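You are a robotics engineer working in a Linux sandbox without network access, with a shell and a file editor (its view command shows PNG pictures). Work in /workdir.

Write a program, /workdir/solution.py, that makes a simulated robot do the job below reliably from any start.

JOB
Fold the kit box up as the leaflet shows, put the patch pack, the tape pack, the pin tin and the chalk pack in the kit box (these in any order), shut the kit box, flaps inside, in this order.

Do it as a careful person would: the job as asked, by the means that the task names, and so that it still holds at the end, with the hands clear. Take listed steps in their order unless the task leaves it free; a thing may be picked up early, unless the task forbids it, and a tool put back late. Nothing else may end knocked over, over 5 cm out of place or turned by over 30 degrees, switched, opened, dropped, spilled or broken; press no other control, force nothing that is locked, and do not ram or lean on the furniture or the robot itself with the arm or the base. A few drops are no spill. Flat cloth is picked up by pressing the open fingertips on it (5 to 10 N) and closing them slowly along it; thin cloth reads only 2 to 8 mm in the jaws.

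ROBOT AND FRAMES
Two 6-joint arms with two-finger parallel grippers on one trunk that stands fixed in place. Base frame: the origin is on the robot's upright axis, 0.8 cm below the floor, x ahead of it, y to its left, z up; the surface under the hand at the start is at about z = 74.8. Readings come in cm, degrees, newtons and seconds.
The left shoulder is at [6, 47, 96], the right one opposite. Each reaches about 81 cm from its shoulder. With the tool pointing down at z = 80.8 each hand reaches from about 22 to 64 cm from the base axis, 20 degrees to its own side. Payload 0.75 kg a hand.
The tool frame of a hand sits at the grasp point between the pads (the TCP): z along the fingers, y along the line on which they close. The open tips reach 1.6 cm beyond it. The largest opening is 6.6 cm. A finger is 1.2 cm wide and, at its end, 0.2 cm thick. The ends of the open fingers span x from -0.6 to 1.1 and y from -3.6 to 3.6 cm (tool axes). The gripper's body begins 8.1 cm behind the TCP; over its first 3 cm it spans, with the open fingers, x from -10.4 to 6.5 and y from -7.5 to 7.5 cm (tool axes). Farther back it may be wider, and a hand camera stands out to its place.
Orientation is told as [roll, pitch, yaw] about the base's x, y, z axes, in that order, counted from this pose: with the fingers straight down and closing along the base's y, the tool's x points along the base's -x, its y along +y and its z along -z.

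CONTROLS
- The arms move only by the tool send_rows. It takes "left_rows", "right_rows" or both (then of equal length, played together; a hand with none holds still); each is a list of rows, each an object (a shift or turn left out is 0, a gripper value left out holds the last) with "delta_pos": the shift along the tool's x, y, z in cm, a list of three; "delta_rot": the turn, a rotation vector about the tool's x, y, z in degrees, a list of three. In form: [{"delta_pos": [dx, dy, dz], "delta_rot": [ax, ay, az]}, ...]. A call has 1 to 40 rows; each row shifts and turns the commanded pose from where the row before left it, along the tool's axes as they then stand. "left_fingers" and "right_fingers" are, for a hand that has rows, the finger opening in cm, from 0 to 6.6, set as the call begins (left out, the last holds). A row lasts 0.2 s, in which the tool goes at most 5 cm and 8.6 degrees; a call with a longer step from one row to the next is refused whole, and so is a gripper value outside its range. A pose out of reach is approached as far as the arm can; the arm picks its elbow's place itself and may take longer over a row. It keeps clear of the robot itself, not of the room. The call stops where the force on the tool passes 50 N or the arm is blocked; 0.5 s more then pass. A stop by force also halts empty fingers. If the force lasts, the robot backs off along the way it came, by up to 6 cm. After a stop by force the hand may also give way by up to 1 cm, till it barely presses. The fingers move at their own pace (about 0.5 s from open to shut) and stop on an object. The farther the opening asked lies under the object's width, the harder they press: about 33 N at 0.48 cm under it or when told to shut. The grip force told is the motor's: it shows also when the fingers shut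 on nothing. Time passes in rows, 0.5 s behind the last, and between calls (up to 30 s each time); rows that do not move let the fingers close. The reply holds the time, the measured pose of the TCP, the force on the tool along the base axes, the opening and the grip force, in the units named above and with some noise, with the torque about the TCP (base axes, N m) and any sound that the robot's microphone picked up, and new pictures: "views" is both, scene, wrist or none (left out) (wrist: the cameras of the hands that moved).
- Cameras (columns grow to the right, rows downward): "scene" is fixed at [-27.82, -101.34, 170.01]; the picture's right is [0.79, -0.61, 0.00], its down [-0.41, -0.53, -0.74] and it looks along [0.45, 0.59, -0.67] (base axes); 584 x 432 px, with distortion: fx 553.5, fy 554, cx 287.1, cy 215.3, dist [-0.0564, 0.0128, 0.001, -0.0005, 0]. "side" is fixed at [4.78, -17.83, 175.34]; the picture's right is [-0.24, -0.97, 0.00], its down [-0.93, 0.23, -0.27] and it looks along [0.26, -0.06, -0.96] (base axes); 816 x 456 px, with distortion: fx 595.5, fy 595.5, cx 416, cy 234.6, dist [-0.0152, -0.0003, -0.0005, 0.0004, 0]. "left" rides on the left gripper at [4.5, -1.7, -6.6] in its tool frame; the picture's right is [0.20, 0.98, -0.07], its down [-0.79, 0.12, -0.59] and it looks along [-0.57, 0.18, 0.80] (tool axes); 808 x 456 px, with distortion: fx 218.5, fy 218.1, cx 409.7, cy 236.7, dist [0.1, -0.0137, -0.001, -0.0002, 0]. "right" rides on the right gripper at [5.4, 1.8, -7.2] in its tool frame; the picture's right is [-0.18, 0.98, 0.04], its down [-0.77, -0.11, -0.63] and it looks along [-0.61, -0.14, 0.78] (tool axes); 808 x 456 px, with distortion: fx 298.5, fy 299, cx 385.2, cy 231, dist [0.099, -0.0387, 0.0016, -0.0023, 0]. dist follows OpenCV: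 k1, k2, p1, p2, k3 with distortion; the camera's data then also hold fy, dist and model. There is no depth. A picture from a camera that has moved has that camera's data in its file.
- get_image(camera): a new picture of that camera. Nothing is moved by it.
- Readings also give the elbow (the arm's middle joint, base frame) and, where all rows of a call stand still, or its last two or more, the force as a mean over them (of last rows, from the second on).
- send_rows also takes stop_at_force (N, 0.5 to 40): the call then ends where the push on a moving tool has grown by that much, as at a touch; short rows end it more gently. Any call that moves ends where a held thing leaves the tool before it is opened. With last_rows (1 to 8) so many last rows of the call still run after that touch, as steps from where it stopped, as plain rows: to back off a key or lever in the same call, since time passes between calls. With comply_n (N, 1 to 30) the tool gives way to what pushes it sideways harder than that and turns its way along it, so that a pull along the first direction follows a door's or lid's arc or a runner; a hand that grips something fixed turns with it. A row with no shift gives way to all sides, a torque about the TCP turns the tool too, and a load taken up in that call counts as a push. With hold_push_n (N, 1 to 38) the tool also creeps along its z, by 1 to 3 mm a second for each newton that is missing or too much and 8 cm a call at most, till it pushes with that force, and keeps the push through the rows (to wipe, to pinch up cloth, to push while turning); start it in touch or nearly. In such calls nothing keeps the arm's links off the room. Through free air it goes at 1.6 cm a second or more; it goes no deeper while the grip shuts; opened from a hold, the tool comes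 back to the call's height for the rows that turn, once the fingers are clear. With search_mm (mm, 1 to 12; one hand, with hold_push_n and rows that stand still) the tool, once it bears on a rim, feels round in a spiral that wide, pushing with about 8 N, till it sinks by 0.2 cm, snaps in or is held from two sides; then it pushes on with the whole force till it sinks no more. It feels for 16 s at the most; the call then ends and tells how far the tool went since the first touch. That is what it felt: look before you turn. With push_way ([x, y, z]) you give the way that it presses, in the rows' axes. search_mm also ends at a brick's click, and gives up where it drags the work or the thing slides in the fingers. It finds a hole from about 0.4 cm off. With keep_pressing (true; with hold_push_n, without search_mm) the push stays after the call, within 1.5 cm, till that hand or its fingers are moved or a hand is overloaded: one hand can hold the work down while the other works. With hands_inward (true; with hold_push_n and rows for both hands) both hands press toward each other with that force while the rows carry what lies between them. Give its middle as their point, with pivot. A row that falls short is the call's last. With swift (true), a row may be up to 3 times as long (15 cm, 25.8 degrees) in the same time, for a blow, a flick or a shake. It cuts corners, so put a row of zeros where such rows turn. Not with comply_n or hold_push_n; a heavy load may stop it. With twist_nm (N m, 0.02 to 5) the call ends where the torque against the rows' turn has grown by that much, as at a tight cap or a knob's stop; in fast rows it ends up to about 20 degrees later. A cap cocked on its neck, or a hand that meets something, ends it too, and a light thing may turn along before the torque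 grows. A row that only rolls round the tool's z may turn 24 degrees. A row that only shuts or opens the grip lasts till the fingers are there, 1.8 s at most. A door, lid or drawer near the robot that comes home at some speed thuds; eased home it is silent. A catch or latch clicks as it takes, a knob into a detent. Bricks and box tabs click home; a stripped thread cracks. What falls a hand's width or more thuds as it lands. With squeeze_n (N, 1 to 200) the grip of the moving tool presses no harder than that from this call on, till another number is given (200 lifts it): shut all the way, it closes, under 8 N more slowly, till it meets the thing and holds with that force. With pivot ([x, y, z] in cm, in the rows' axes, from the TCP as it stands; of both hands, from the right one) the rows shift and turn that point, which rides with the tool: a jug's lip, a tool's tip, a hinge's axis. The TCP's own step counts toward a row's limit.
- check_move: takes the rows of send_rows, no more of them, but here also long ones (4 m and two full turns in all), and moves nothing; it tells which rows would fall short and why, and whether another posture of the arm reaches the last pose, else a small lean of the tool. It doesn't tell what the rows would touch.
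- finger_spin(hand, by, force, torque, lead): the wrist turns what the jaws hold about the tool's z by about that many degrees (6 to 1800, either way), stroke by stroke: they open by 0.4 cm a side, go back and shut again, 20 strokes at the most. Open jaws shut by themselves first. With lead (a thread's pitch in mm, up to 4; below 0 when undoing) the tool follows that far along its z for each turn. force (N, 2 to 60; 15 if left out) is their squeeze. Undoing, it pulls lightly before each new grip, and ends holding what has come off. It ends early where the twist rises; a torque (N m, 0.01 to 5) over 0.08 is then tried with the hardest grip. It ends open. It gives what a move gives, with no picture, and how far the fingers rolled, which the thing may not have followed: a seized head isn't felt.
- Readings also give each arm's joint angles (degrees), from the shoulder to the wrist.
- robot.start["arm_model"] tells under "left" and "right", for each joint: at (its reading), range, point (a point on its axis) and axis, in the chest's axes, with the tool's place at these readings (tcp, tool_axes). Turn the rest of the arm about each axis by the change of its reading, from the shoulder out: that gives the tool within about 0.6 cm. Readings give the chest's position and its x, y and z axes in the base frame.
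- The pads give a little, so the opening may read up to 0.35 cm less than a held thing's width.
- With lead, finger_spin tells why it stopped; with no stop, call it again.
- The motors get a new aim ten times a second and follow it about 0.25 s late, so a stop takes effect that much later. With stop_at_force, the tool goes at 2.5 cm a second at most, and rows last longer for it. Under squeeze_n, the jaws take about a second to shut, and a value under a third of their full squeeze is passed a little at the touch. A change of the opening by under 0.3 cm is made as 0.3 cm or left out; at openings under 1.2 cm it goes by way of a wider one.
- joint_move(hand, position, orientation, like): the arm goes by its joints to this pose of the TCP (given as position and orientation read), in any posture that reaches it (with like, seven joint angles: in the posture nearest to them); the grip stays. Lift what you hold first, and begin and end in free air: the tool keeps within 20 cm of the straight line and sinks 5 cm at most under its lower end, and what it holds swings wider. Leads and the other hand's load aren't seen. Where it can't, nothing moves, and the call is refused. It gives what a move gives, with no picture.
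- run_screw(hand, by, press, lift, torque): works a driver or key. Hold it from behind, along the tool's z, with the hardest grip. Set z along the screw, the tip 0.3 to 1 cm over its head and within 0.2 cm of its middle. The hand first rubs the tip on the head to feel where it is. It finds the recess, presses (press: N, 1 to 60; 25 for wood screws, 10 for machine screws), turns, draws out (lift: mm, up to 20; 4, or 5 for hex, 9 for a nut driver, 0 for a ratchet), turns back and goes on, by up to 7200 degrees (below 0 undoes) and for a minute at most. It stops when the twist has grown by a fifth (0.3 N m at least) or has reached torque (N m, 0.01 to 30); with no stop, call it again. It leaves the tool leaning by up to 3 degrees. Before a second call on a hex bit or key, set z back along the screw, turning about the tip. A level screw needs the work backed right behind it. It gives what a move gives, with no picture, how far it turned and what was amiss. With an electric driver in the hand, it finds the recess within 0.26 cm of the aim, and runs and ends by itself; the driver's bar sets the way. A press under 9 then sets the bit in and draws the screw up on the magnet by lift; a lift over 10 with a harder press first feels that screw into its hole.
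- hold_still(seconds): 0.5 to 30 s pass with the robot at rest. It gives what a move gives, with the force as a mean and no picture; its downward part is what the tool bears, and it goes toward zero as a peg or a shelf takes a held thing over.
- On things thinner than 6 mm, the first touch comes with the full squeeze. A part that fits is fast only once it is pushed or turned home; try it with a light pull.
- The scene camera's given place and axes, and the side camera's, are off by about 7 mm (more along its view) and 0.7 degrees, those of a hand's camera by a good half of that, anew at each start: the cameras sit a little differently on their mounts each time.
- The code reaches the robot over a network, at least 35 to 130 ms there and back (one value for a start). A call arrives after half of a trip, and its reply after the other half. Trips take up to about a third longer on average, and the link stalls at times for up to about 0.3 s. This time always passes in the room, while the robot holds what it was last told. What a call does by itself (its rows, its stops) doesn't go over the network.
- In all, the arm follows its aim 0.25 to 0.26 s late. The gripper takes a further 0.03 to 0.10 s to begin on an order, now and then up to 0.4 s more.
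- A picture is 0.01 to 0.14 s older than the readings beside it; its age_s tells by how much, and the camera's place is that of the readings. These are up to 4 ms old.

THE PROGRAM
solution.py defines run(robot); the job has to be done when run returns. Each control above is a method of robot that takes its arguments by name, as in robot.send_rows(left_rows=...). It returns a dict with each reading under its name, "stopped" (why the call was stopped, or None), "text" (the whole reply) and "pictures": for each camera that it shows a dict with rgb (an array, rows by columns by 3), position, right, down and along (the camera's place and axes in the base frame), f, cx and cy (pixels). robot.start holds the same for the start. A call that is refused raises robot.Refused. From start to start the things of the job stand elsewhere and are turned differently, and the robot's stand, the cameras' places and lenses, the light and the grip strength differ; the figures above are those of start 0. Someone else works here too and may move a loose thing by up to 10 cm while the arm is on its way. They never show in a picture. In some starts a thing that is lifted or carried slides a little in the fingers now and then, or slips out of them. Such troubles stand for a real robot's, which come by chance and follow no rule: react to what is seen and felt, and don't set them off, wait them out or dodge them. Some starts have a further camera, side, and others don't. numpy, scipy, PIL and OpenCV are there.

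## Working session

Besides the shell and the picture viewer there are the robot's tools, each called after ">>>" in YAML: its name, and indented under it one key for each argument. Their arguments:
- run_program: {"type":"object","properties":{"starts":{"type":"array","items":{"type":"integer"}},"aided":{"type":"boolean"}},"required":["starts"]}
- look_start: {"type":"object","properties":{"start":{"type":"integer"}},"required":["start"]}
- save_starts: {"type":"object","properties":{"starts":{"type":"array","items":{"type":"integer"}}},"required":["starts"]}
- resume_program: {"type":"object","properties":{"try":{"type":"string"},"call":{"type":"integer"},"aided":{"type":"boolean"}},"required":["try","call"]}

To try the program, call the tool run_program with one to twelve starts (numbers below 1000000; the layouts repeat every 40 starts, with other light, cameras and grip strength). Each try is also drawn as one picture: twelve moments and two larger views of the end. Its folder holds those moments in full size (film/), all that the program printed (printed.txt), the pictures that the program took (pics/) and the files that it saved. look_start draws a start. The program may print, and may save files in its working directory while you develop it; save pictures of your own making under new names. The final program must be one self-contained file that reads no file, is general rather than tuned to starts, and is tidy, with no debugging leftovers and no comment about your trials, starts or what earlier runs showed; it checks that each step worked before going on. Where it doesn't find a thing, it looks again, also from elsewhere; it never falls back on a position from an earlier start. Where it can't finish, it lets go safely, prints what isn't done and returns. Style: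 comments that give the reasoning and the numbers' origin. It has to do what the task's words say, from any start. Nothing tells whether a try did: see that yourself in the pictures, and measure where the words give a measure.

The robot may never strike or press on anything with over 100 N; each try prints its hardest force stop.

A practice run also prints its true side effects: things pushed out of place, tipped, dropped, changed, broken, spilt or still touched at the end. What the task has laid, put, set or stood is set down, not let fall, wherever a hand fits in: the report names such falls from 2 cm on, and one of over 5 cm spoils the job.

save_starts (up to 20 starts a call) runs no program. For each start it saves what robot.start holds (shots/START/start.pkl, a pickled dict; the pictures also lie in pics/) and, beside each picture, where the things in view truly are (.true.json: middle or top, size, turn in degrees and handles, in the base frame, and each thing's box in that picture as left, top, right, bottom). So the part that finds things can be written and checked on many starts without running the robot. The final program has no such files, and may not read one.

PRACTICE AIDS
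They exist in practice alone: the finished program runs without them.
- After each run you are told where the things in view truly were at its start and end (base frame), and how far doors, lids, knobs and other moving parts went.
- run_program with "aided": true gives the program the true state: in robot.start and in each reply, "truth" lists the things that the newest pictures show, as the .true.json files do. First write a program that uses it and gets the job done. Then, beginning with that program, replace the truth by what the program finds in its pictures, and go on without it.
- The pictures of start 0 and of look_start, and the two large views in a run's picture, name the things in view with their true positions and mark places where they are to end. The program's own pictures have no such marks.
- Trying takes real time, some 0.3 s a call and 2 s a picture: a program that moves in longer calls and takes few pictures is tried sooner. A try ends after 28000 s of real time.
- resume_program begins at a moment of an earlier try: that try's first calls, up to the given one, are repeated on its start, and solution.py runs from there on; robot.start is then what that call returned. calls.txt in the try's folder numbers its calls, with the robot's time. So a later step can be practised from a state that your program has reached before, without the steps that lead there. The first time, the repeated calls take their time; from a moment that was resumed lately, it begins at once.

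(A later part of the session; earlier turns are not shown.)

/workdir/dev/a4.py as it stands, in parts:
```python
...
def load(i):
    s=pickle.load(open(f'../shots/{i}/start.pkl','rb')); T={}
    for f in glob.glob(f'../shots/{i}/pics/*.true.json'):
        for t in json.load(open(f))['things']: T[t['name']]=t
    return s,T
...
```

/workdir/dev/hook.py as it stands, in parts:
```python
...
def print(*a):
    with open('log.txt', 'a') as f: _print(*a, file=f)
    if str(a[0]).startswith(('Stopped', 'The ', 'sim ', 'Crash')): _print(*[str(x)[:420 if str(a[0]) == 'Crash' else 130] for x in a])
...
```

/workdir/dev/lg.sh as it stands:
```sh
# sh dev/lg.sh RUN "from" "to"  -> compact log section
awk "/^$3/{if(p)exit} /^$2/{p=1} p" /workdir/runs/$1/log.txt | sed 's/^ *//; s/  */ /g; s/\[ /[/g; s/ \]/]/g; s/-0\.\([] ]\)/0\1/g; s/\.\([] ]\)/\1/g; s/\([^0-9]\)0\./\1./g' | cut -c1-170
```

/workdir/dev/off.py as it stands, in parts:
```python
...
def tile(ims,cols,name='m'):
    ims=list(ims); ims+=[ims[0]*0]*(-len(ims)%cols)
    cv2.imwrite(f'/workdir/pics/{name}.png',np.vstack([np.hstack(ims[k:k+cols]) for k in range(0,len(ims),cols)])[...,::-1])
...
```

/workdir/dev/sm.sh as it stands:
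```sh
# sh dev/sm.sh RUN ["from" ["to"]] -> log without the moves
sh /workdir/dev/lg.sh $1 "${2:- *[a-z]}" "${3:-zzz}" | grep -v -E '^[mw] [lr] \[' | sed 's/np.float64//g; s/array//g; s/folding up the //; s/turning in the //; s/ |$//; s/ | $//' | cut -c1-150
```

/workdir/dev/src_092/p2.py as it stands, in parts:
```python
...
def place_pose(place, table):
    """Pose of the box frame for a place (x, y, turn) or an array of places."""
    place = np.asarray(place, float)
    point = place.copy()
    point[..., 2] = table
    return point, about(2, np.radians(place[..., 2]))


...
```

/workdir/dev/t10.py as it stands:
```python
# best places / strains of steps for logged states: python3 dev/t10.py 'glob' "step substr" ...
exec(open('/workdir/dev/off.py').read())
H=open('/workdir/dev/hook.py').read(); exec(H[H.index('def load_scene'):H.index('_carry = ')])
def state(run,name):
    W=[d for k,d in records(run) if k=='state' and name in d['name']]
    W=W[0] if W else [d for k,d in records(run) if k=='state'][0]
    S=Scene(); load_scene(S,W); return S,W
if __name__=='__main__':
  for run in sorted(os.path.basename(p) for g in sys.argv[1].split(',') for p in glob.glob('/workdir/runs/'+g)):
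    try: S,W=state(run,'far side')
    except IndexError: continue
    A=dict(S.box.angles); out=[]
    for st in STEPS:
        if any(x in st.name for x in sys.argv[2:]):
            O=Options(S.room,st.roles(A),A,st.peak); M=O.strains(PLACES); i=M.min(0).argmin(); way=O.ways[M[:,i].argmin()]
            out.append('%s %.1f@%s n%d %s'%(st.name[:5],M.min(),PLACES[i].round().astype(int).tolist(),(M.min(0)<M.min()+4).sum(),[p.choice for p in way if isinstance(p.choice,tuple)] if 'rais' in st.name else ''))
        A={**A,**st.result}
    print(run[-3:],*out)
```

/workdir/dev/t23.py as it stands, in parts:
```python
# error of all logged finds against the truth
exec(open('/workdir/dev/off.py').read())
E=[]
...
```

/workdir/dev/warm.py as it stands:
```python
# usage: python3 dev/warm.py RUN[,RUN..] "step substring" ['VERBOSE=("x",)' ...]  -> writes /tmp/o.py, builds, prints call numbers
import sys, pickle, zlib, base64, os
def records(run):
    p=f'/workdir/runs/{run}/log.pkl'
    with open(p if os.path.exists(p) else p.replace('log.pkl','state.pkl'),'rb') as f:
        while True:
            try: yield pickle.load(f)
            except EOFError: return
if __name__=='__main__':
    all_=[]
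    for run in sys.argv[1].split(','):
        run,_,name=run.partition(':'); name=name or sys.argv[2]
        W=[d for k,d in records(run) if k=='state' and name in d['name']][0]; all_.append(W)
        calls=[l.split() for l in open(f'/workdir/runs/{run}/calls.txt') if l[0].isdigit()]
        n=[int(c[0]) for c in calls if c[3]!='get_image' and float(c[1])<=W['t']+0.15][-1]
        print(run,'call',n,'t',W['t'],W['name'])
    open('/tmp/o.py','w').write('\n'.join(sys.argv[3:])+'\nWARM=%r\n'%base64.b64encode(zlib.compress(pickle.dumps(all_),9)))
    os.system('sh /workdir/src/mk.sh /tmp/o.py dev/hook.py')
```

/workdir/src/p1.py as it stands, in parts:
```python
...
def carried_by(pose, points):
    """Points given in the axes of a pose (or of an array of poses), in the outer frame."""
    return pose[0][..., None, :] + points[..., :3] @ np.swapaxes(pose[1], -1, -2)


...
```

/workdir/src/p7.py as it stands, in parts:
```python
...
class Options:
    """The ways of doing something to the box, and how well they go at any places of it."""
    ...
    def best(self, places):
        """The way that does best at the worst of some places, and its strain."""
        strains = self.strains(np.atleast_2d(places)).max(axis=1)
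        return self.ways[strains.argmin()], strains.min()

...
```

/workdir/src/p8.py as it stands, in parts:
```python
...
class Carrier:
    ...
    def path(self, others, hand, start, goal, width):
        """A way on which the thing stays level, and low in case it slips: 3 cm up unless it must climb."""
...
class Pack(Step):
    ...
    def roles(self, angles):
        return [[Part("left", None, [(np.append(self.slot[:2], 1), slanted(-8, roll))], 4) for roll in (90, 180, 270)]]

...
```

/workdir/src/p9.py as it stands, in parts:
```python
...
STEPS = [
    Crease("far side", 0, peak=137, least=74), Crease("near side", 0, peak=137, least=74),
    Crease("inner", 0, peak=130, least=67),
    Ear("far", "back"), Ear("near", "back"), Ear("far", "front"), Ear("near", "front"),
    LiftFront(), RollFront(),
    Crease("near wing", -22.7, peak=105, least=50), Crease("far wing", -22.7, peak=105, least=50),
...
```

```bash
cd /workdir; for r in 093_start202 093_start203 093_start204 093_start207 093_start208 093_start209; do echo == $r; sh dev/lg.sh $r bringing shutting | awk '/look/{l=$0} /m r \[6.[3-6] 7.[4-7] 6.[2-6]\]/{if(!p){print l}; p=1} p{n++; if(n>6&&n<=14)print}' | cut -c1-175; done; python3 - <<'E'
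__name__='x'
exec(open('/workdir/dev/t10.py').read())
for run,pl in (('093_start201',(34,-10,-22.9)),('093_start202',(34.2,-9.9,-22)),('093_start203',(34.3,-10,-22.4)),('093_start204',(36,-10.1,-22.4)),('093_start208',(34,-10,-22.5)),('093_start209',(34,-10,-22.5)),('092_start193',(36,-9.8,-30.6)),('092_start160',(33.9,-9.7,-20.4))):
    S,W=state(run,'bringing'); A=dict(S.box.angles); A.update(back=44,lid=3); st=STEPS[-2]
    (p,l),s=Options(S.room,st.roles(A),A,st.peak).best(np.array(pl,float)); print(run,l.choice,p.choice[:,2],round(s,1))
E
```

```text
== 093_start202
[2158] look .61 [34.2 -9.9 -22] d[.2 .1 .5] |
m l [-9.9 -3.7 16.4] e[-.3 -.5 .7] F[5 -5 1] w.24/16 t-6.0 li=9 nw=60
m r [6.6 7.8 7.5] e[.1 .2 .3] F[2 3 -2] w.00/0 t31.2 
m r [9.8 -3.7 15] e[-.1 -.1 .2] F[4 5 -2] w.00/0 t31.3 ba=88
m l [-8.6 -3.2 15.8] e[-.1 -.1 0] F[-3 1 3] w.24/16 t-2.0 r [9.1 -4.3 14.5] e[.9 -.7 -.3] F[7 2 -3] w.00/0 t30.9 li=17 fw=88 nw=74
m l [-8.3 3.7 12.9] e[-.5 -2 3] F[-2 -5 22] w.38/17 t7.0 r [7.4 5 9.9] e[-.8 .4 .3] F[0 -4 2] w.00/0 t31.8 li=39 fw=98 nw=83
m l [-7.8 4.1 12.5] e[-.3 -1.5 2.5] F[-1 -2 18] w.27/15 t12.0 r [6.9 5.3 10.4] e[-1.3 .7 .9] F[0 -4 8] w.00/0 t32.2 fw=71 nw=80
m l [-8.5 -3.1 15.8] e[-.1 0 0] F[-4 4 1] w.22/16 t-1.2 r [8.3 -3.6 14.8] e[.1 0 0] F[4 4 0] w.00/0 t31.4 li=31 fw=59 nw=61
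a wing stands on its side wall
== 093_start203
[2124] look .69 [34.3 -10 -22.4] d[.3 0 .1] |
m l [-9.9 -4 16.6] e[-.5 -.9 .9] F[2 -6 2] w.23/16 t-5.1 li=9
m r [6.5 7.6 7.2] e[0 0 0] F[0 1 -3] w.03/0 t31.5 nw=62
m r [10.1 -3.6 14.8] e[.2 0 0] F[6 6 0] w.00/0 t31.3 ba=83 li=12 fbe=89 fw=68
m l [-8.9 -3.5 15.9] e[-.4 -.4 .1] F[-2 1 4] w.23/14 t-1.4 r [8.9 -3.9 14.6] e[.7 -.3 -.2] F[7 4 -2] w.00/0 t31.0 li=17 fw=89 nw=77
m l [-8.4 3.7 12.7] e[-.6 -2 2.8] F[-2 -4 21] w.26/17 t7.1 r [6.9 5.2 9.7] e[-1.3 .6 .2] F[-1 -5 3] w.03/0 t31.9 li=39 fw=84 ns=91 nw=84
m l [-7.8 4.3 12.2] e[-.3 -1.3 2.2] F[-2 0 19] w.26/17 t11.5 r [6.9 5.3 10.5] e[-1.3 .7 .9] F[1 -6 9] w.03/0 t32.3 fw=72 nw=77
m l [-8.4 -3.1 15.8] e[0 0 .1] F[-5 4 2] w.23/15 t-1.5 r [8.2 -3.4 14.7] e[0 .2 -.1] F[5 4 0] w.03/0 t31.3 li=31 fw=64 nw=62
a wing stands on its side wall
== 093_start204
[2210] look .71 [36 -10.1 -22.4] d[0 -.1 .1] |
m l [-9.3 -19 13.9] e[0 0 0] F[-4 4 -1] w.20/30 t19.3 
m l [-9.9 -3.7 16.4] e[-.2 -.4 .6] F[6 -5 1] w.23/17 t-6.4 li=9 nw=60
m r [6.4 7.5 7.3] e[-.1 -.1 .1] F[2 4 -3] w.00/25 t31.3 
m r [9.8 -3.5 14.9] e[-.1 .1 .1] F[5 5 -1] w.00/25 t31.4 ba=89
m l [-8.7 -3 15.6] e[-.2 0 -.1] F[-6 4 3] w.23/17 t-2.6 r [9 -4.2 14.6] e[.8 -.6 -.2] F[7 3 0] w.00/25 t31.1 li=19 fw=86 nw=76
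m l [-8.6 3.8 12.5] e[-.8 -1.9 2.5] F[-3 -3 20] w.25/16 t6.9 r [6.5 5.3 9.6] e[-1.7 .6 0] F[-3 -7 1] w.00/25 t31.8 li=39 fw=83 nw=81
m l [-8.1 4.3 11.6] e[-.6 -1.4 1.6] F[-1 -2 14] w.23/15 t12.1 r [5.8 5.7 10.2] e[-2.4 1.1 .6] F[-3 -3 5] w.00/25 t32.3 tu=80 nw=74
m l [-8.5 -2.8 15.8] e[0 .2 0] F[-5 4 0] w.22/15 t-1.2 r [8.2 -3.6 14.7] e[0 0 -.1] F[5 6 0] w.00/25 t31.7 ri=88 li=30 fw=52 nw=57
== 093_start207
[2260] look .66 [36.3 -5.8 -28.9] d[.3 .2 1.1] |
m l [-9.9 -4.3 16.7] e[-.5 -1.2 1] F[3 -5 3] w.24/19 t-4.6 
m r [6.5 7.8 7.3] e[0 .2 .1] F[1 2 -3] w.00/10 t31.5 li=10
m r [10.3 -3.6 14.9] e[.2 0 .1] F[5 6 0] w.00/9 t31.1 ba=83 fw=66 nw=64
m l [-8.7 -3.3 15.8] e[-.3 -.3 0] F[-2 1 2] w.20/20 t-1.1 r [9.1 -3.9 14.7] e[.9 -.3 -.1] F[6 6 0] w.00/10 t31.0 ba=78 li=25 fw=83 nw=80
m l [-8.6 3.1 12.3] e[-.8 -2.6 2.4] F[-2 -5 21] w.24/20 t7.1 r [6.4 4.9 9.6] e[-1.8 .2 0] F[-3 -8 1] w.00/9 t31.8 li=39 nw=87
m l [-7.4 3.7 12.1] e[.1 -1.9 2.2] F[3 -7 18] w.34/20 t11.5 r [6.5 5.2 11.2] e[-1.7 .6 1.6] F[1 -11 15] w.00/10 t32.8 fw=60 nw=79
m l [-8.4 -3 15.9] e[.1 .1 .1] F[-4 2 1] w.20/20 t-1.5 r [8.1 -3.4 14.9] e[-.1 .2 .1] F[4 6 -1] w.00/10 t31.4 li=31 fw=52 nw=64
a wing stands on its side wall
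== 093_start208
[2276] look .56 [34.1 -9.8 -22.7] d[.1 .2 -.2] |
m l [-9 -19.1 13.9] e[.1 -.1 0] F[-4 6 1] w.22/29 t16.4 
m l [-9.7 -3.6 16.4] e[-.2 -.4 .6] F[4 -3 1] w.22/17 t-5.6 li=11
m r [6.4 7.6 7.3] e[-.1 0 .1] F[1 1 -3] w.00/0 t31.5 
m r [9.8 -3.6 14.8] e[0 0 0] F[4 5 -1] w.00/0 t31.4 ba=88
m l [-8.7 -3.2 15.7] e[-.3 -.2 0] F[-1 1 3] w.24/17 t-1.7 r [9 -4.1 14.7] e[.8 -.5 -.1] F[6 3 -2] w.00/0 t31.1 li=16 fw=78 nw=79
m l [-8.1 5.1 10.6] e[-.3 -.6 .7] F[-1 0 7] w.30/18 t4.9 r [7.8 4.8 9.7] e[-.4 .1 .1] F[-1 -5 2] w.00/0 t31.5 li=51 fw=104 nw=86
m l [-8 5.9 8] e[-.2 -.5 .6] F[0 1 6] w.35/17 t6.8 r [7.6 5.6 7.6] e[-.6 .3 .1] F[0 -4 2] w.00/0 t31.9 tu=106 fw=87
m l [-8.4 6 8] e[-.2 -.5 .6] F[3 -2 -1] w.38/18 t1.7 r [7.9 5.6 7.4] e[-.3 .3 0] F[-3 -4 0] w.00/0 t31.6 
== 093_start209
[2241] look .67 [34.3 -9.5 -21.5] d[.3 .5 1] |
m l [-9.8 -3.6 16.3] e[-.1 -.3 .5] F[5 -5 0] w.22/17 t-6.7 li=12
m r [6.4 7.7 7.4] e[-.1 .1 .2] F[2 1 -2] w.00/7 t31.3 
m r [9.7 -3.6 15] e[-.1 0 .2] F[6 6 0] w.00/7 t31.3 ba=88 fbe=89
m l [-8.9 -3.5 15.9] e[-.4 -.5 .1] F[-3 2 3] w.22/16 t-1.8 r [9.1 -3.9 14.7] e[.9 -.3 -.1] F[7 4 0] w.00/7 t30.9 ba=81 li=22 fw=76 nw=81
m l [-8.3 4.7 10.6] e[-.5 -1 .7] F[-1 -3 7] w.27/17 t5.2 r [7.7 4.8 9.6] e[-.5 .2 .1] F[-2 -7 3] w.00/7 t31.6 li=50 fw=104 nw=86
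m l [-8.1 5.5 8.2] e[-.4 -.9 .8] F[-1 -2 8] w.31/18 t7.0 r [7.6 5.7 7.6] e[-.6 .5 .2] F[0 -4 3] w.00/7 t31.8 tu=110 fw=87
m l [-8.3 5.9 8] e[-.1 -.6 .7] F[4 -4 0] w.36/20 t2.3 r [8 5.8 7.5] e[-.2 .5 .1] F[-1 2 0] w.00/7 t31.7 
m r [11.8 5.2 7.2] e[.3 -.1 -.3] F[-6 -7 1] w.00/7 t31.1 li=62
093_start201 (-1, 80) [-0.5   0.18 -0.85] 2.7
093_start202 (-1, 80) [-0.5   0.18 -0.85] 1.7
093_start203 (-1, 80) [-0.5   0.18 -0.85] 1.3
093_start204 (-1, 80) [-0.5   0.18 -0.85] 9.2
093_start208 (-1, 80) [-0.5   0.18 -0.85] 0.9
093_start209 (-1, 80) [-0.5   0.18 -0.85] 1.6
092_start193 (-1, 80) [-0.5   0.18 -0.85] 0.8
092_start160 (-1, 80) [-0.5   0.18 -0.85] 3.0
```

```bash
cd /workdir; for r in 091_start142 091_start174 091_start177 091_start158 091_start185 091_start171; do echo == $r; sh dev/lg.sh $r bringing shutting | grep -E "^m l .* r \[|left the tool|stands" | head -3 | cut -c1-175; done; diff <(sed -n '/^class WingsIn/,/^class Shut/p' dev/src_091/p6.py) <(sed -n '/^class WingsIn/,/^class Shut/p' src/p6.py) | grep '^<' | cut -c1-160
```

```text
== 091_start142
m l [-8.3 -3.1 15.8] e[-.2 -.1 0] F[-8 4 2] w.24/14 t-.2 r [9.2 -4.4 14.6] e[1 -.4 0] F[7 3 -2] w.00/16 t31.0 li=18 fw=92 nw=81
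the move was stopped in row 27 (left hand): the held thing left the tool; the commanded pose is now the measured one
m l [-8.3 -2.9 15.5] e[-.2 .2 -.2] F[-9 3 -1] w.26/15 t-.6 r [9.3 -4.3 14.5] e[1.1 -.3 -.1] F[6 4 0] w.00/17 t31.0 li=30 tu=101 fw=89 nw=81
== 091_start174
m l [-8.5 -3.1 15.9] e[-.3 -.1 .1] F[-9 5 2] w.30/15 t-.4 r [9.2 -4.3 14.5] e[1 -.4 -.1] F[8 4 1] w.00/15 t30.9 ba=77 li=26 fw=77 nw=83
m l [-8.5 5.1 8.8] e[-.4 -1.4 1.5] F[-7 0 12] w.27/15 t.5 r [8 5 7.5] e[-.2 .1 -.1] F[0 -5 -1] w.00/15 t31.6 li=56 fw=96 nw=87
== 091_start177
m l [-8.3 -3 15.8] e[-.2 0 0] F[-10 6 2] w.36/18 t-.4 r [9.3 -4.4 14.5] e[1.1 -.4 -.1] F[7 4 -1] w.00/11 t31.1 ba=81 li=25 fw=91 nw=78
m l [-8.2 5.4 9] e[0 -1 1.6] F[-4 -1 12] w.30/16 t2.0 r [8.3 4.9 7.4] e[.1 0 -.1] F[0 -6 -1] w.00/10 t31.2 ri=87 li=58 tu=108 fw=98 nw=86
== 091_start158
m l [-8.3 -2.9 15.6] e[-.1 .1 -.1] F[-6 4 0] w.23/17 t-.3 r [9 -4.3 14.6] e[.8 -.3 0] F[6 4 1] w.00/17 t31.0 li=16 fw=84 nw=81
m l [-8.3 5.9 8.1] e[-.1 -.5 .7] F[-5 1 6] w.30/17 t.4 r [8.1 4.8 7.5] e[-.1 -.1 -.1] F[-1 -8 1] w.00/16 t31.3 li=60 tu=100 fw=97 nw=87
m l [-8.4 -2.9 15.3] e[-.2 .1 -.4] F[-9 5 -1] w.26/17 t-1.0 r [9.1 -4.3 14.5] e[.9 -.3 0] F[6 5 0] w.00/22 t30.9 li=40 fw=80 nw=80
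== 091_start185
m l [-8.2 -2.8 15.7] e[-.1 .2 -.1] F[-10 6 2] w.27/18 t-.9 r [9.2 -4.4 14.6] e[1 -.4 0] F[8 2 0] w.00/24 t31.1 li=17 fw=85 nw=80
m l [-8.5 3.3 12] e[-.3 -3.1 4.6] F[-7 -5 30] w.34/17 t3.1 r [8 5 7.7] e[-.2 .1 .1] F[1 -4 2] w.00/23 t31.6 li=39 fw=96 nw=84
m l [-8.3 -2.9 15.5] e[-.2 .1 -.3] F[-8 4 0] w.22/16 t-1.0 r [9.2 -4.3 14.5] e[1 -.3 -.1] F[6 4 0] w.00/24 t31.0 li=33 fw=81 nw=83
== 091_start171
m l [-8.2 -2.9 16] e[0 .1 .2] F[-8 4 2] w.23/15 t-.7 r [9.2 -4.5 14.4] e[1 -.5 -.2] F[6 4 0] w.00/19 t31.0 ba=81 li=24 fw=85 nw=80
m l [-8 3.4 12.9] e[.1 -3.1 5.6] F[-8 -4 37] w.36/17 t3.9 r [8.5 4.9 7.7] e[.3 0 .1] F[-1 -7 2] w.00/19 t31.6 li=39 fw=97 nw=83
m l [-8.3 -2.8 15.4] e[-.2 .3 -.3] F[-8 5 0] w.23/17 t-1.2 r [9.2 -4.4 14.4] e[1 -.4 -.1] F[6 4 -1] w.00/19 t31.1 li=33 fw=85 nw=80
<     name = "bringing the lid's wings inside"
<         return on_lid(back, total, 10, 2.3, x) + EY * drag, axes
<             stages = (60, *start), (60, *self.OVER), (91, *self.DOWN[0]), (91, *self.DOWN[-1])
<         swing = [self.leading(flip, near, *stage) for stage in np.linspace((*box.lid_angles(), 0, slant), self.OVER, 8)]
<         job.move("right", *to_the_wing, self.pressing(press.choice, 8.6 + 2.7 * cos(far), *self.OVER))
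<         for stages, newtons in ((self.DOWN[:1], 0), (self.DOWN[1:], 3)):
<             drive.arms["right"].force = box.pose()[1] @ -EX * newtons
<             drive.move_both({"left": [box.to_world(self.leading(flip, 91, *stage)) for stage in stages],
<                              "right": [box.to_world(self.pressing(press.choice, 8.2, *stage)) for stage in stages]},
<                             step=0.5, degrees=3)
<         box.place = drifted(box.place, Shut.drift)
<         drive.wait(8)
<         drive.arms["right"].force = np.zeros(3)
<         loose = shifted(drive.aim("left"), box.pose()[1] @ EX * -0.6)   # the inner finger has no room to open
<         drive.move("left", loose, fingers=1.5, still=2)
<         drive.move("left", shifted(loose, -loose[1][:, 2] * 7), step=1)
```

```bash
cd /workdir; for r in 125 136 142 156 158 160 185 186; do echo == $r; sh dev/lg.sh 092_start$r bringing shutting | grep -E "^m l .* r \[|left the tool|stands" | head -4 | sed 's/F\[[^]]*\] w.0[0-9]\/[0-9]* t[0-9.]*//; s/ t[-0-9.]* r/ r/' | cut -c1-175; done
```

```text
== 125
m l [-8.6 -3.1 15.7] e[-.2 0 0] F[-6 4 1] w.21/16 r [9.4 -3.9 14.8] e[1.2 -.3 0]  li=21 fw=73 nw=85
m l [-8.4 .5 14.3] e[-.6 -.5 0] F[-3 -1 3] w.23/17 r [7.8 .3 13.3] e[-.4 -.1 -.1]  ba=90 li=26 fw=101 nw=89
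m l [-8.5 3.6 12.3] e[-.7 -.8 -.2] F[-2 0 0] w.21/17 r [7.6 3.5 11.6] e[-.6 .1 0]  li=40
m l [-8.5 4.7 10] e[-.7 -1 .1] F[-3 -1 3] w.23/17 r [7.6 4.8 9.6] e[-.6 .1 .1]  li=50
== 136
m l [-8.6 -3.1 16] e[-.2 -.1 .2] F[-6 3 3] w.23/17 r [9.2 -4 14.8] e[1 -.4 0]  li=18 fw=76 nw=81
m l [-8.3 .8 14.3] e[-.5 -.3 -.1] F[-6 2 4] w.23/18 r [7.8 .3 13.3] e[-.4 0 -.1]  li=30 fw=104 nw=85
m l [-8.3 3.8 12.2] e[-.5 -.5 -.3] F[-2 0 1] w.23/17 r [7.7 3.5 11.7] e[-.5 0 0]  ba=90 li=44
m l [-8.3 5 10.2] e[-.6 -.6 .2] F[-2 0 4] w.27/16 r [7.3 4.8 9.7] e[-.9 .2 .1]  li=53 fw=97
== 142
m l [-8.7 -3.1 15.7] e[-.3 -.1 -.1] F[-8 6 1] w.26/14 r [9.2 -3.9 14.8] e[1 -.3 0]  ba=89 fw=79 nw=81
m l [-8.3 .7 14.2] e[-.5 -.3 -.1] F[-4 1 2] w.26/15 r [7.9 .4 13.3] e[-.3 0 -.1]  li=29 fw=106 nw=85
m l [-8.5 3.8 12.2] e[-.7 -.5 -.2] F[-4 0 0] w.26/15 r [7.6 3.5 11.6] e[-.6 .1 -.1]  li=43
m l [-8.3 5 10.1] e[-.5 -.7 .1] F[0 -1 4] w.30/14 r [7.4 5.2 9.6] e[-.8 .6 0]  li=52 fw=95
== 156
m l [-8.9 -3.3 15.4] e[-.4 -.2 -.3] F[-7 2 0] w.22/15 r [8.8 -3.8 14.9] e[.6 -.2 .1]  fw=74 nw=85
m l [-8.2 1 14] e[-.4 -.1 -.3] F[-4 0 2] w.25/16 r [7.7 .3 13.4] e[-.5 0 -.1]  li=29 fw=103
m l [-8.4 3.9 12.2] e[-.6 -.4 -.3] F[-2 0 2] w.25/16 r [7.5 3.6 11.7] e[-.7 .2 .1]  li=42 nw=88
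m l [-8.4 5 9.6] e[-.6 -.7 -.3] F[-2 0 1] w.25/16 r [7.4 4.9 9.6] e[-.8 .2 0]  ba=90 li=51
== 158
m l [-8.6 -3 15.8] e[-.1 0 0] F[-9 6 2] w.23/16 r [9.1 -3.9 14.8] e[.9 -.3 0]  li=16 fw=70 nw=81
m l [-8.2 .6 14.3] e[-.4 -.4 0] F[-3 1 3] w.26/17 r [7.7 .3 13.3] e[-.5 0 -.2]  li=26 fw=103 nw=86
m l [-8.3 3.9 12.2] e[-.5 -.4 -.2] F[-2 0 2] w.23/17 r [7.6 3.5 11.6] e[-.6 .1 0]  li=41
m l [-8.3 5 10.2] e[-.5 -.7 .3] F[-2 -1 4] w.26/17 r [7.7 4.7 9.6] e[-.5 .1 0]  li=51
== 160
m l [-8.9 -3.4 15.9] e[-.5 -.3 .1] F[-1 1 1] w.21/17 r [9 -3.9 14.9] e[.8 -.2 .1]  ba=83 li=19 fw=74 nw=85
m l [-8.5 .5 14.1] e[-.7 -.5 -.2] F[-1 -1 2] w.24/18 r [7.6 .5 13.5] e[-.6 .2 0]  ba=90 li=27 fw=101 nw=88
m l [-8.5 3.6 12.7] e[-.7 -.7 .3] F[-1 -3 4] w.27/16 r [7.7 3.8 12] e[-.5 .3 .3]  li=39
m l [-8.6 4.7 10.3] e[-.8 -1 .4] F[0 -3 4] w.24/15 r [7.4 4.9 9.7] e[-.8 .3 .2]  li=49
== 185
m l [-8.8 -3 15.5] e[-.3 0 -.2] F[-8 5 2] w.22/16 r [9.1 -4 14.9] e[.9 -.4 .1]  li=20 fw=67 nw=82
m l [-8.4 .7 14.1] e[-.6 -.3 -.2] F[-4 2 1] w.27/18 r [7.7 .3 13.3] e[-.5 0 -.1]  ba=90 li=30 fw=105 nw=85
m l [-8.4 3.7 12.2] e[-.6 -.6 -.2] F[-3 0 2] w.27/17 r [7.6 3.5 11.6] e[-.6 0 0]  li=43
m l [-8.5 4.9 10.2] e[-.7 -.8 .3] F[-1 -2 3] w.27/17 r [7.6 4.8 9.8] e[-.6 .2 .2]  li=52
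== 186
m l [-8.9 -3.4 15.9] e[-.4 -.4 .1] F[-4 1 4] w.22/17 r [8.9 -3.8 14.6] e[.7 -.2 -.1]  ba=78 li=23 fw=81 nw=82
m l [-8.3 .7 14.2] e[-.5 -.3 -.1] F[-3 1 3] w.25/18 r [7.6 .3 13.3] e[-.6 0 -.1]  ba=90 li=27 fw=106 nw=85
m l [-8.5 3.6 12.2] e[-.7 -.7 -.2] F[-2 -1 1] w.25/18 r [7.5 3.5 11.6] e[-.7 .1 0]  li=41
m l [-8.3 4.6 10.6] e[-.5 -1.1 .7] F[-1 -2 7] w.28/19 r [7.7 4.8 9.9] e[-.5 .2 .4]  li=49 fw=101
```

```bash
cd /workdir; ls runs/092_start186/pics | tail -4; f=$(ls runs/092_start186/pics/*scene.json | tail -1); head -c 500 $f; echo; cat dev/pk2.py; grep -n "look" runs/092_start186/log.txt | tail -3 | cut -c1-60; tail -3 runs/092_start186/calls.txt
```

```text
990_side.json
990_side.png
994_right.json
994_right.png
{"position": [14.7, -76.19, 147.36], "right": [0.9349, -0.3548, 0.0], "down": [-0.2536, -0.6681, -0.6996], "along": [0.2482, 0.654, -0.7146], "f": 391.8, "cx": 289.3, "cy": 221.6, "fy": 391.5, "dist": [-0.0655, 0.0095, 0.0006, -0.0004, 0], "model": "radial", "age_s": 0.085}
# python3 dev/pk2.py RUN first last [cols] [every] [radius]: peek pictures by index (resumed runs too)
import sys,glob,json,os,numpy as np
from PIL import Image,ImageDraw
sys.path.insert(0,'/workdir/dev')
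from warm import records
run,t0,t1=sys.argv[1],float(sys.argv[2]),float(sys.argv[3]); cols=int((sys.argv[4:] or [4])[0]); ev=int((sys.argv[5:] or [1])[0]); R=float((sys.argv[6:] or [18])[0])
F=sorted(glob.glob(f'/workdir/runs/{run}/pics/*_s*.png'),key=lambda f:int(os.path.basename(f).split('_')[0]))
calls=[l.split() for l in open(f'/workdir/runs/{run}/calls.txt') if l[0].isdigit()]
T=[float(c[1]) for c in calls if c[3]=='get_image']; n=min(len(T),len(F))
P=[(t,f) for t,f in zip(T[-n:],F[-n:]) if t0<=t<=t1][::ev]
c=[d['box'] for k,d in records(run) if k=='state'][0]; c=np.array([*c['place'][:2],c['table']+8])
for k,d in records(run):
    if k in('look','near') and d['t']<=t0: c[:2]=d['before'][0][:2]
W=400; M=Image.new('RGB',(W*cols,W*-(-len(P)//cols)))
for i,(t,f) in enumerate(P):
    J=json.load(open(f[:-3]+'json')); v=c-J['position']; z=v@J['along']; u=J['cx']+J['f']*(v@J['right'])/z; w=J['cy']+J['f']*(v@J['down'])/z; r=J['f']*R/z
    im=Image.open(f).convert('RGB').crop((int(u-r),int(w-r),int(u+r),int(w+r))).resize((W,W),Image.LANCZOS); ImageDraw.Draw(im).text((3,3),str(t),fill=(255,255,0)); M.paste(im,(i%cols*W,i//cols*W))
M.save('/workdir/pics/m.png'); print([t for t,f in P])
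757:   [2217] look 0.61 [ 36.1  -9.6 -29. ] d[0.1 0.4 1. ] |
796:   [2294] look 0.62 [ 36.4  -8.2 -38.6] d[-1.2 -1.2 -9.6
812:   [2371] look 0.65 [ 36.2  -6.7 -42.5] d[-0.2  1.5 -4. 
1453 2371.0 s get_image
1454 2381.9 s send_rows
1455 2387.9 s send_rows
```

```bash
cd /workdir; awk '$2>2245 && $2<2275 && $4=="send_rows"{printf "%s ", $2}' runs/092_start186/calls.txt; echo; cat > dev/t24.py <<'E'
# top-down rectification (at wall-top height) of side peeks: python3 dev/t24.py RUN t0 t1
exec(open('/workdir/dev/off.py').read())
import json
run,t0,t1=sys.argv[1],float(sys.argv[2]),float(sys.argv[3]); cam=(sys.argv[4:] or ['side'])[0]
F=sorted(glob.glob(f'/workdir/runs/{run}/pics/*_s*.png'),key=lambda f:int(os.path.basename(f).split('_')[0]))
calls=[l.split() for l in open(f'/workdir/runs/{run}/calls.txt') if l[0].isdigit()]
T=[float(c[1]) for c in calls if c[3]=='get_image']; n=min(len(T),len(F))
P=[(t,f) for t,f in zip(T[-n:],F[-n:]) if t0<=t<=t1 and cam in f]
for k,d in records(run):
    if k in('look','near') and d['t']<=t0: pl,tb=d['before'][0],d['before'][2]
y,x=np.mgrid[17:-15:-.08,-16:16:.08]; G=carried_by(place_pose(pl,tb),np.dstack([x,y,x*0+5.4])); ims=[]
for t,f in P:
    J=json.load(open(f[:-3]+'json')); v=G-J['position']; z=v@J['along']; a,b=v@J['right']/z,v@J['down']/z; k=1+J['dist'][0]*(a*a+b*b)
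    im=cv2.remap(cv2.imread(f)[...,::-1],np.float32(J['cx']+J['f']*a*k),np.float32(J['cy']+J['f']*b*k),cv2.INTER_CUBIC); cv2.putText(im,str(t),(3,14),0,.5,(255,255,0)); ims.append(im)
tile(ims,4); print([t for t,f in P])
E
python3 dev/t24.py 092_start186 2252 2272
```

```text
2245.2 2246.5 2247.8 2249.0 2250.3 2251.5 2252.8 2253.7 2254.7 2255.6 2256.4 2257.3 2258.5 2260.0 2261.1 2263.1 2265.6 2267.8 2269.7 2271.6 2272.8 2273.9 2274.7 
[2252.8, 2253.7, 2254.8, 2255.6, 2256.5, 2257.3, 2258.6, 2260.0, 2261.1, 2263.2, 2265.6, 2267.9, 2269.7, 2271.6]
```

View /workdir/pics/m.png

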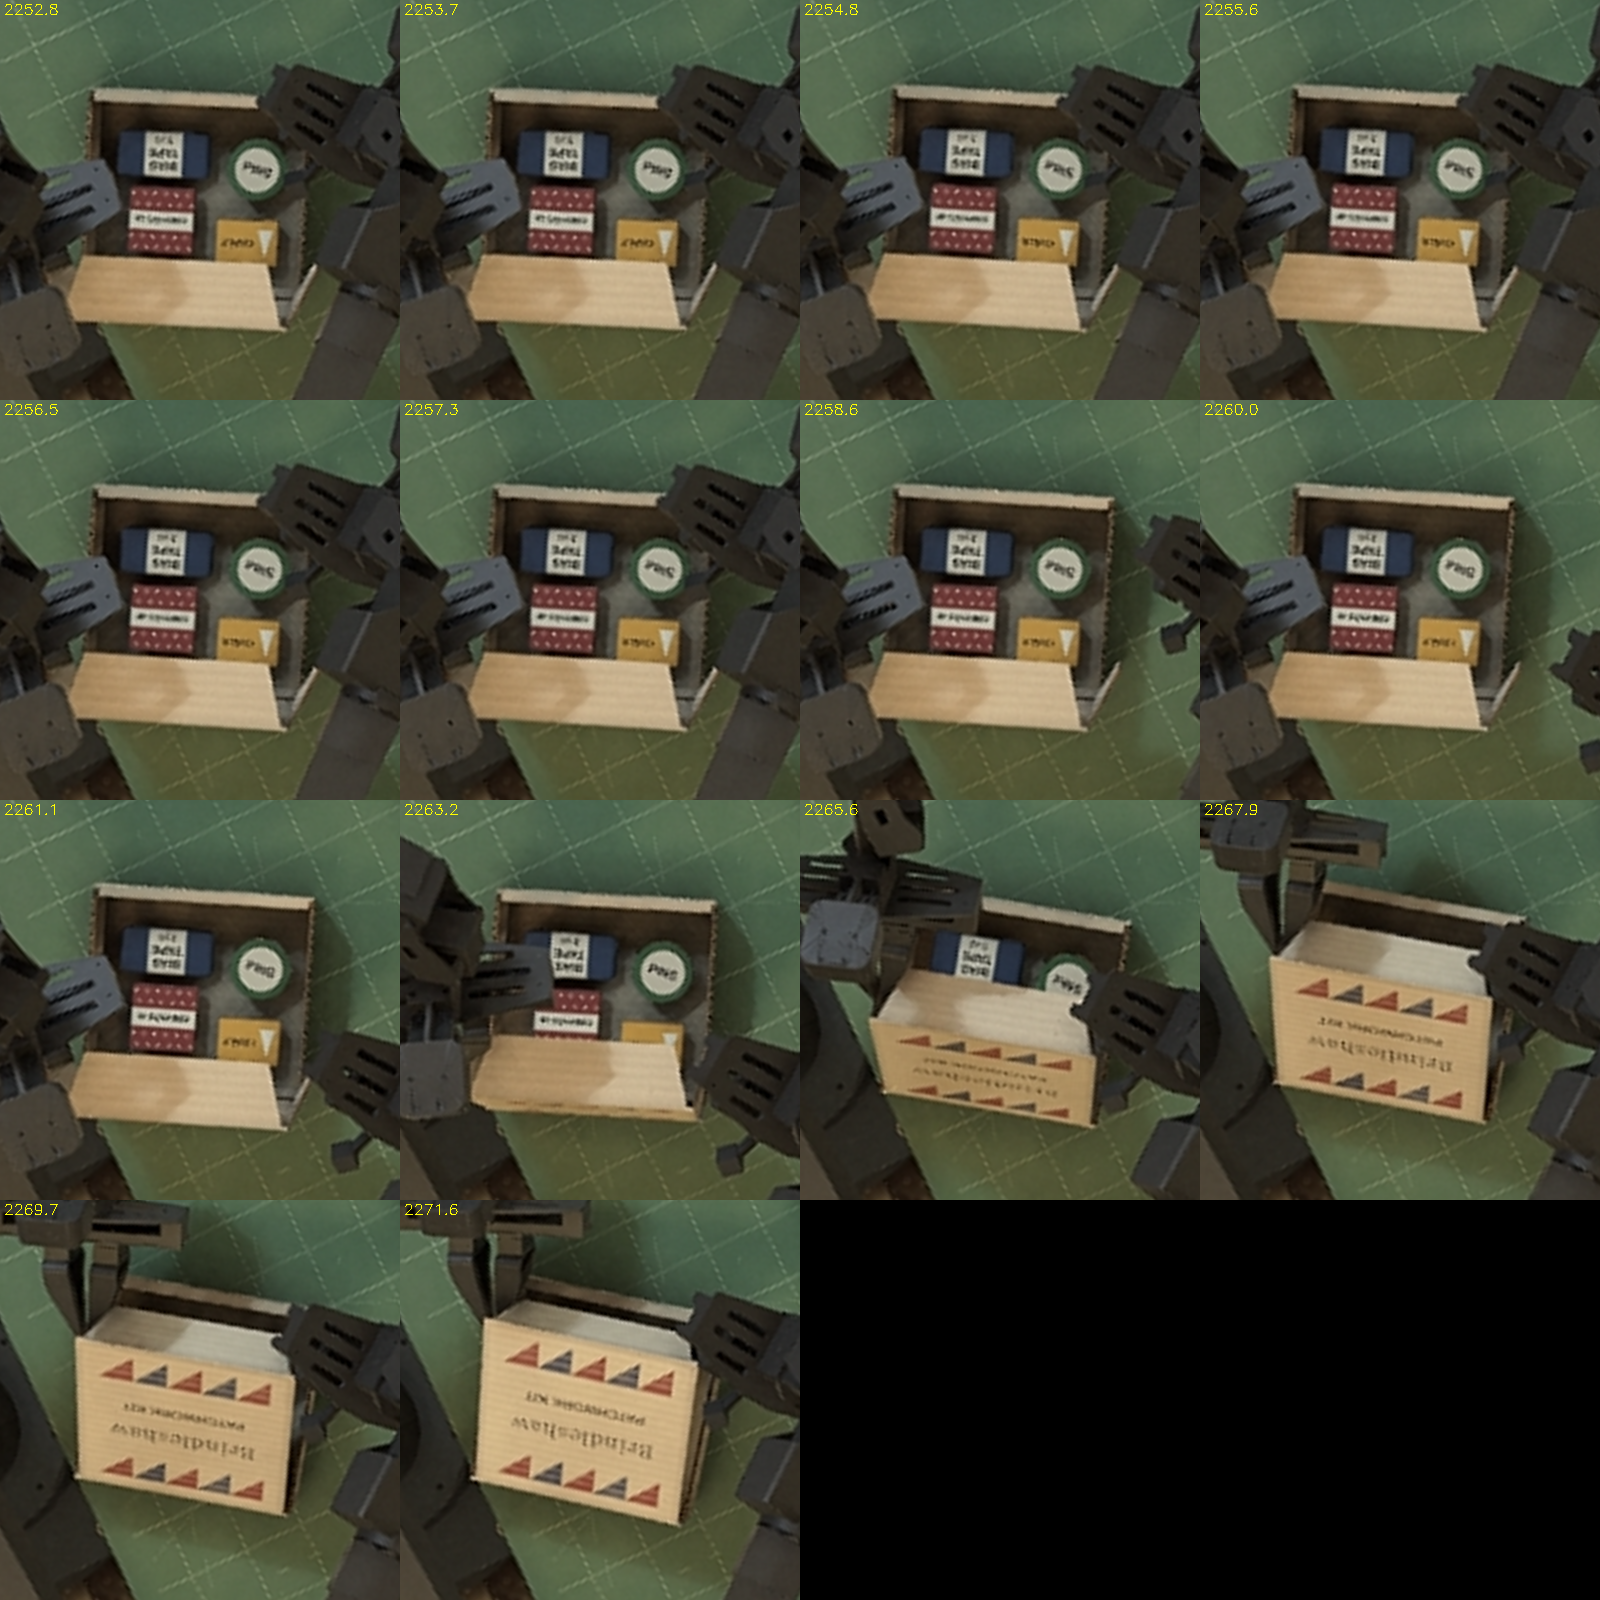

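```bash
cd /workdir; for r in 206 210; do echo == $r; sh dev/sm.sh 093_start$r "packing the chalk" | grep -v "look \." | sed "s/find ('chalk pack',) {'within'//" | head -12 | cut -c1-130; done; sh dev/sm.sh 093_start206 | grep -A2 "setting the chalk" | cut -c1-130 | head -9; sh dev/sm.sh 093_start212 | head
```

```text
== 206
packing the chalk pack
: 12} True ('ch', ([47.9, 55]), 149, 5.5, 3.9, 'd', ([-.1, 0]))
the chalk pack came down on something
: 12} True ('ch', ([47.8, 55.2]), 149, 5.4, 3.9, 'd', ([-.1, .1]))
the chalk pack came down on something
: 12} True ('ch', ([47.5, 55.1]), 150, 5.4, 3.9, 'd', ([-.4, 0]))
the chalk pack came down on something
: 12} True ('ch', ([47.1, 55]), 149, 5.4, 3.9, 'd', ([-.3, -.1]))
the chalk pack came down on something
: 12} True ('ch', ([46.6, 55.1]), 149, 5.3, 3.9, 'd', ([-.5, .1]))
the chalk pack came down on something
: 12} True ('ch', ([46.3, 55.1]), 149, 5.4, 3.9, 'd', ([-.3, 0]))
== 210
packing the chalk pack
: 12} True ('ch', ([52.3, 15]), 30, 5.4, 3.9, 'd', ([.2, 0]))
the box seems to have been moved
: 12} True ('ch', ([52.3, 15.1]), 31, 5.3, 4.0, 'd', ([-.1, 0]))
the chalk pack came down on something
: 12} True ('ch', ([52.1, 15.1]), 32, 5.4, 4.0, 'd', ([-.2, .1]))
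the chalk pack came down on something
: 12} True ('ch', ([51.8, 15.3]), 31, 5.3, 3.9, 'd', ([-.3, .2]))
the chalk pack came down on something
: 12} True ('ch', ([51.6, 15.3]), 34, 5.3, 4.0, 'd', ([-.2, 0]))
the chalk pack came down on something
: 12} True ('ch', ([51.5, 15.3]), 39, 5.3, 3.9, 'd', ([0 , -.1]))
setting the chalk pack aside
find ('chalk pack',) {'within': 12} True ('ch', ([38.5, -2.5]), 104, 5.1, 3.8, 'd', ([.2, .1]))
moving the box to [36.0, -28.0, .0]
calibrate .76
find () {} True
calibrate .49
calibrate .76
find () {} True
calibrate .49
Stopped: the flat blank was not found in the pictures Not done: far side; folding up the near side; folding up the inner; far back ear; turn
sim 385 real 256
```

>>> resume_program:
  try: "093_start212"
  call: 1

```text
start 212: the program crashed; ended at 3 s after 0 calls; force stops 0; side effects: none; picture: runs/094_start212/film.png
truly, at the start (base frame, cm): kit box middle [28.0, -21.8, 74.5], turned 164.0 degrees; patch pack middle [40.2, 22.3, 75.4], turned -84.0 degrees; kit box inside top [28.0, -21.9, 74.6], turned 164.0 degrees; tape pack middle [44.9, -2.0, 75.3], turned 87.0 degrees; pin tin middle [39.5, 7.2, 75.3], turned -121.0 degrees; chalk pack middle [32.8, 17.4, 75.3], turned -164.0 degrees; kit box inner wall middle [32.6, -5.6, 74.5], turned to -0.0 degrees (shut 90.0, open 0.0); kit box wall top middle [31.8, -8.5, 74.5], turned to -0.0 degrees (shut 90.0, open 0.0); kit box front wall middle [31.0, -11.3, 74.5], turned to -0.0 degrees (shut 90.0, open 0.0); side wall middle [45.3, 29.2, 80.0], turned -101.0 degrees; kit box right front ear middle [20.1, -8.4, 74.5], turned to -0.0 degrees (shut 90.0, open 0.0); kit box left front ear middle [41.8, -14.5, 74.5], turned to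 -0.0 degrees (shut 90.0, open 0.0); slotted block middle [45.9, 31.9, 75.4], turned -101.0 degrees; side wall middle [46.4, 34.6, 80.0], turned -101.0 degrees; kit box left side middle [38.9, -24.8, 74.5], turned to -0.0 degrees (shut 90.0, open 0.0); kit box right side middle [17.1, -18.7, 74.5], turned to -0.0 degrees (shut 90.0, open 0.0)
truly, at the end (base frame, cm): kit box middle [28.0, -21.8, 74.5], turned 164.0 degrees; patch pack middle [40.2, 22.3, 75.4], turned -84.0 degrees; kit box inside top [28.0, -21.9, 74.6], turned 164.0 degrees; tape pack middle [44.9, -2.0, 75.3], turned 87.0 degrees; pin tin middle [39.5, 7.2, 75.3], turned -121.0 degrees; chalk pack middle [32.8, 17.4, 75.3], turned -164.0 degrees; kit box front wall middle [31.0, -11.3, 74.5], turned to -0.0 degrees (shut 90.0, open 0.0); kit box wall top middle [31.8, -8.5, 74.5], turned to -0.0 degrees (shut 90.0, open 0.0); kit box inner wall middle [32.6, -5.6, 74.5], turned to -0.0 degrees (shut 90.0, open 0.0); kit box left front ear middle [41.8, -14.5, 74.5], turned to -0.0 degrees (shut 90.0, open 0.0); kit box left side middle [38.9, -24.8, 74.5], turned to -0.0 degrees (shut 90.0, open 0.0); kit box right front ear middle [20.1, -8.4, 74.5], turned to -0.0 degrees (shut 90.0, open 0.0); kit box right side middle [17.1, -18.7, 74.5], turned to -0.0 degrees (shut 90.0, open 0.0); kit box back wall middle [25.1, -32.2, 74.5], turned to -0.0 degrees (shut 90.0, open 0.0); kit box left back ear middle [36.0, -35.2, 74.5], turned to 0.0 degrees (shut 90.0, open 0.0); leaflet middle [58.7, -31.5, 87.6], turned -100.0 degrees
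truly, parts that move: kit box inner wall turns from 90 (shut) to 0 (open) degrees: -0 at the start, -0 to -0 on the way, -0 at the end; kit box wall top turns from 90 (shut) to 0 (open) degrees: -0 at the start, -0 to -0 on the way, -0 at the end; kit box front wall turns from 90 (shut) to 0 (open) degrees: -0 at the start, -0 to -0 on the way, -0 at the end; kit box right front ear turns from 90 (shut) to 0 (open) degrees: -0 at the start, -0 to -0 on the way, -0 at the end; kit box left front ear turns from 90 (shut) to 0 (open) degrees: -0 at the start, -0 to -0 on the way, -0 at the end; kit box left side turns from 90 (shut) to 0 (open) degrees: -0 at the start, -0 to -0 on the way, -0 at the end; kit box right side turns from 90 (shut) to 0 (open) degrees: -0 at the start, -0 to -0 on the way, -0 at the end; kit box back wall turns from 90 (shut) to 0 (open) degrees: -0 at the start, -0 to -0 on the way, -0 at the end
Crash  259, in __init__
    self.arms = {hand: Arm(hand, robot.start) for hand in HANDS}
                       ~~~^^^^^^^^^^^^^^^^^^^
  File "solution.py", line 221, in __init__
    self.mount = camera_mount(reply, hand)
                 ~~~~~~~~~~~~^^^^^^^^^^^^^
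  File "solution.py", line 555, in camera_mount
    picture = reply["pictures"][hand]
              ~~~~~~~~~~~~~~~~~^^^^^^
KeyError: 'left'

Traceback (most recent call last):
  File "solution.py", line 2351, in run
    print('sim %d real %d' % (LOG['job'].drive.reply['t'], time.time() - t0))
                              ^^^^^^^^^^^^^^^^
AttributeError: 'Job' object has no attribute 'drive'
```

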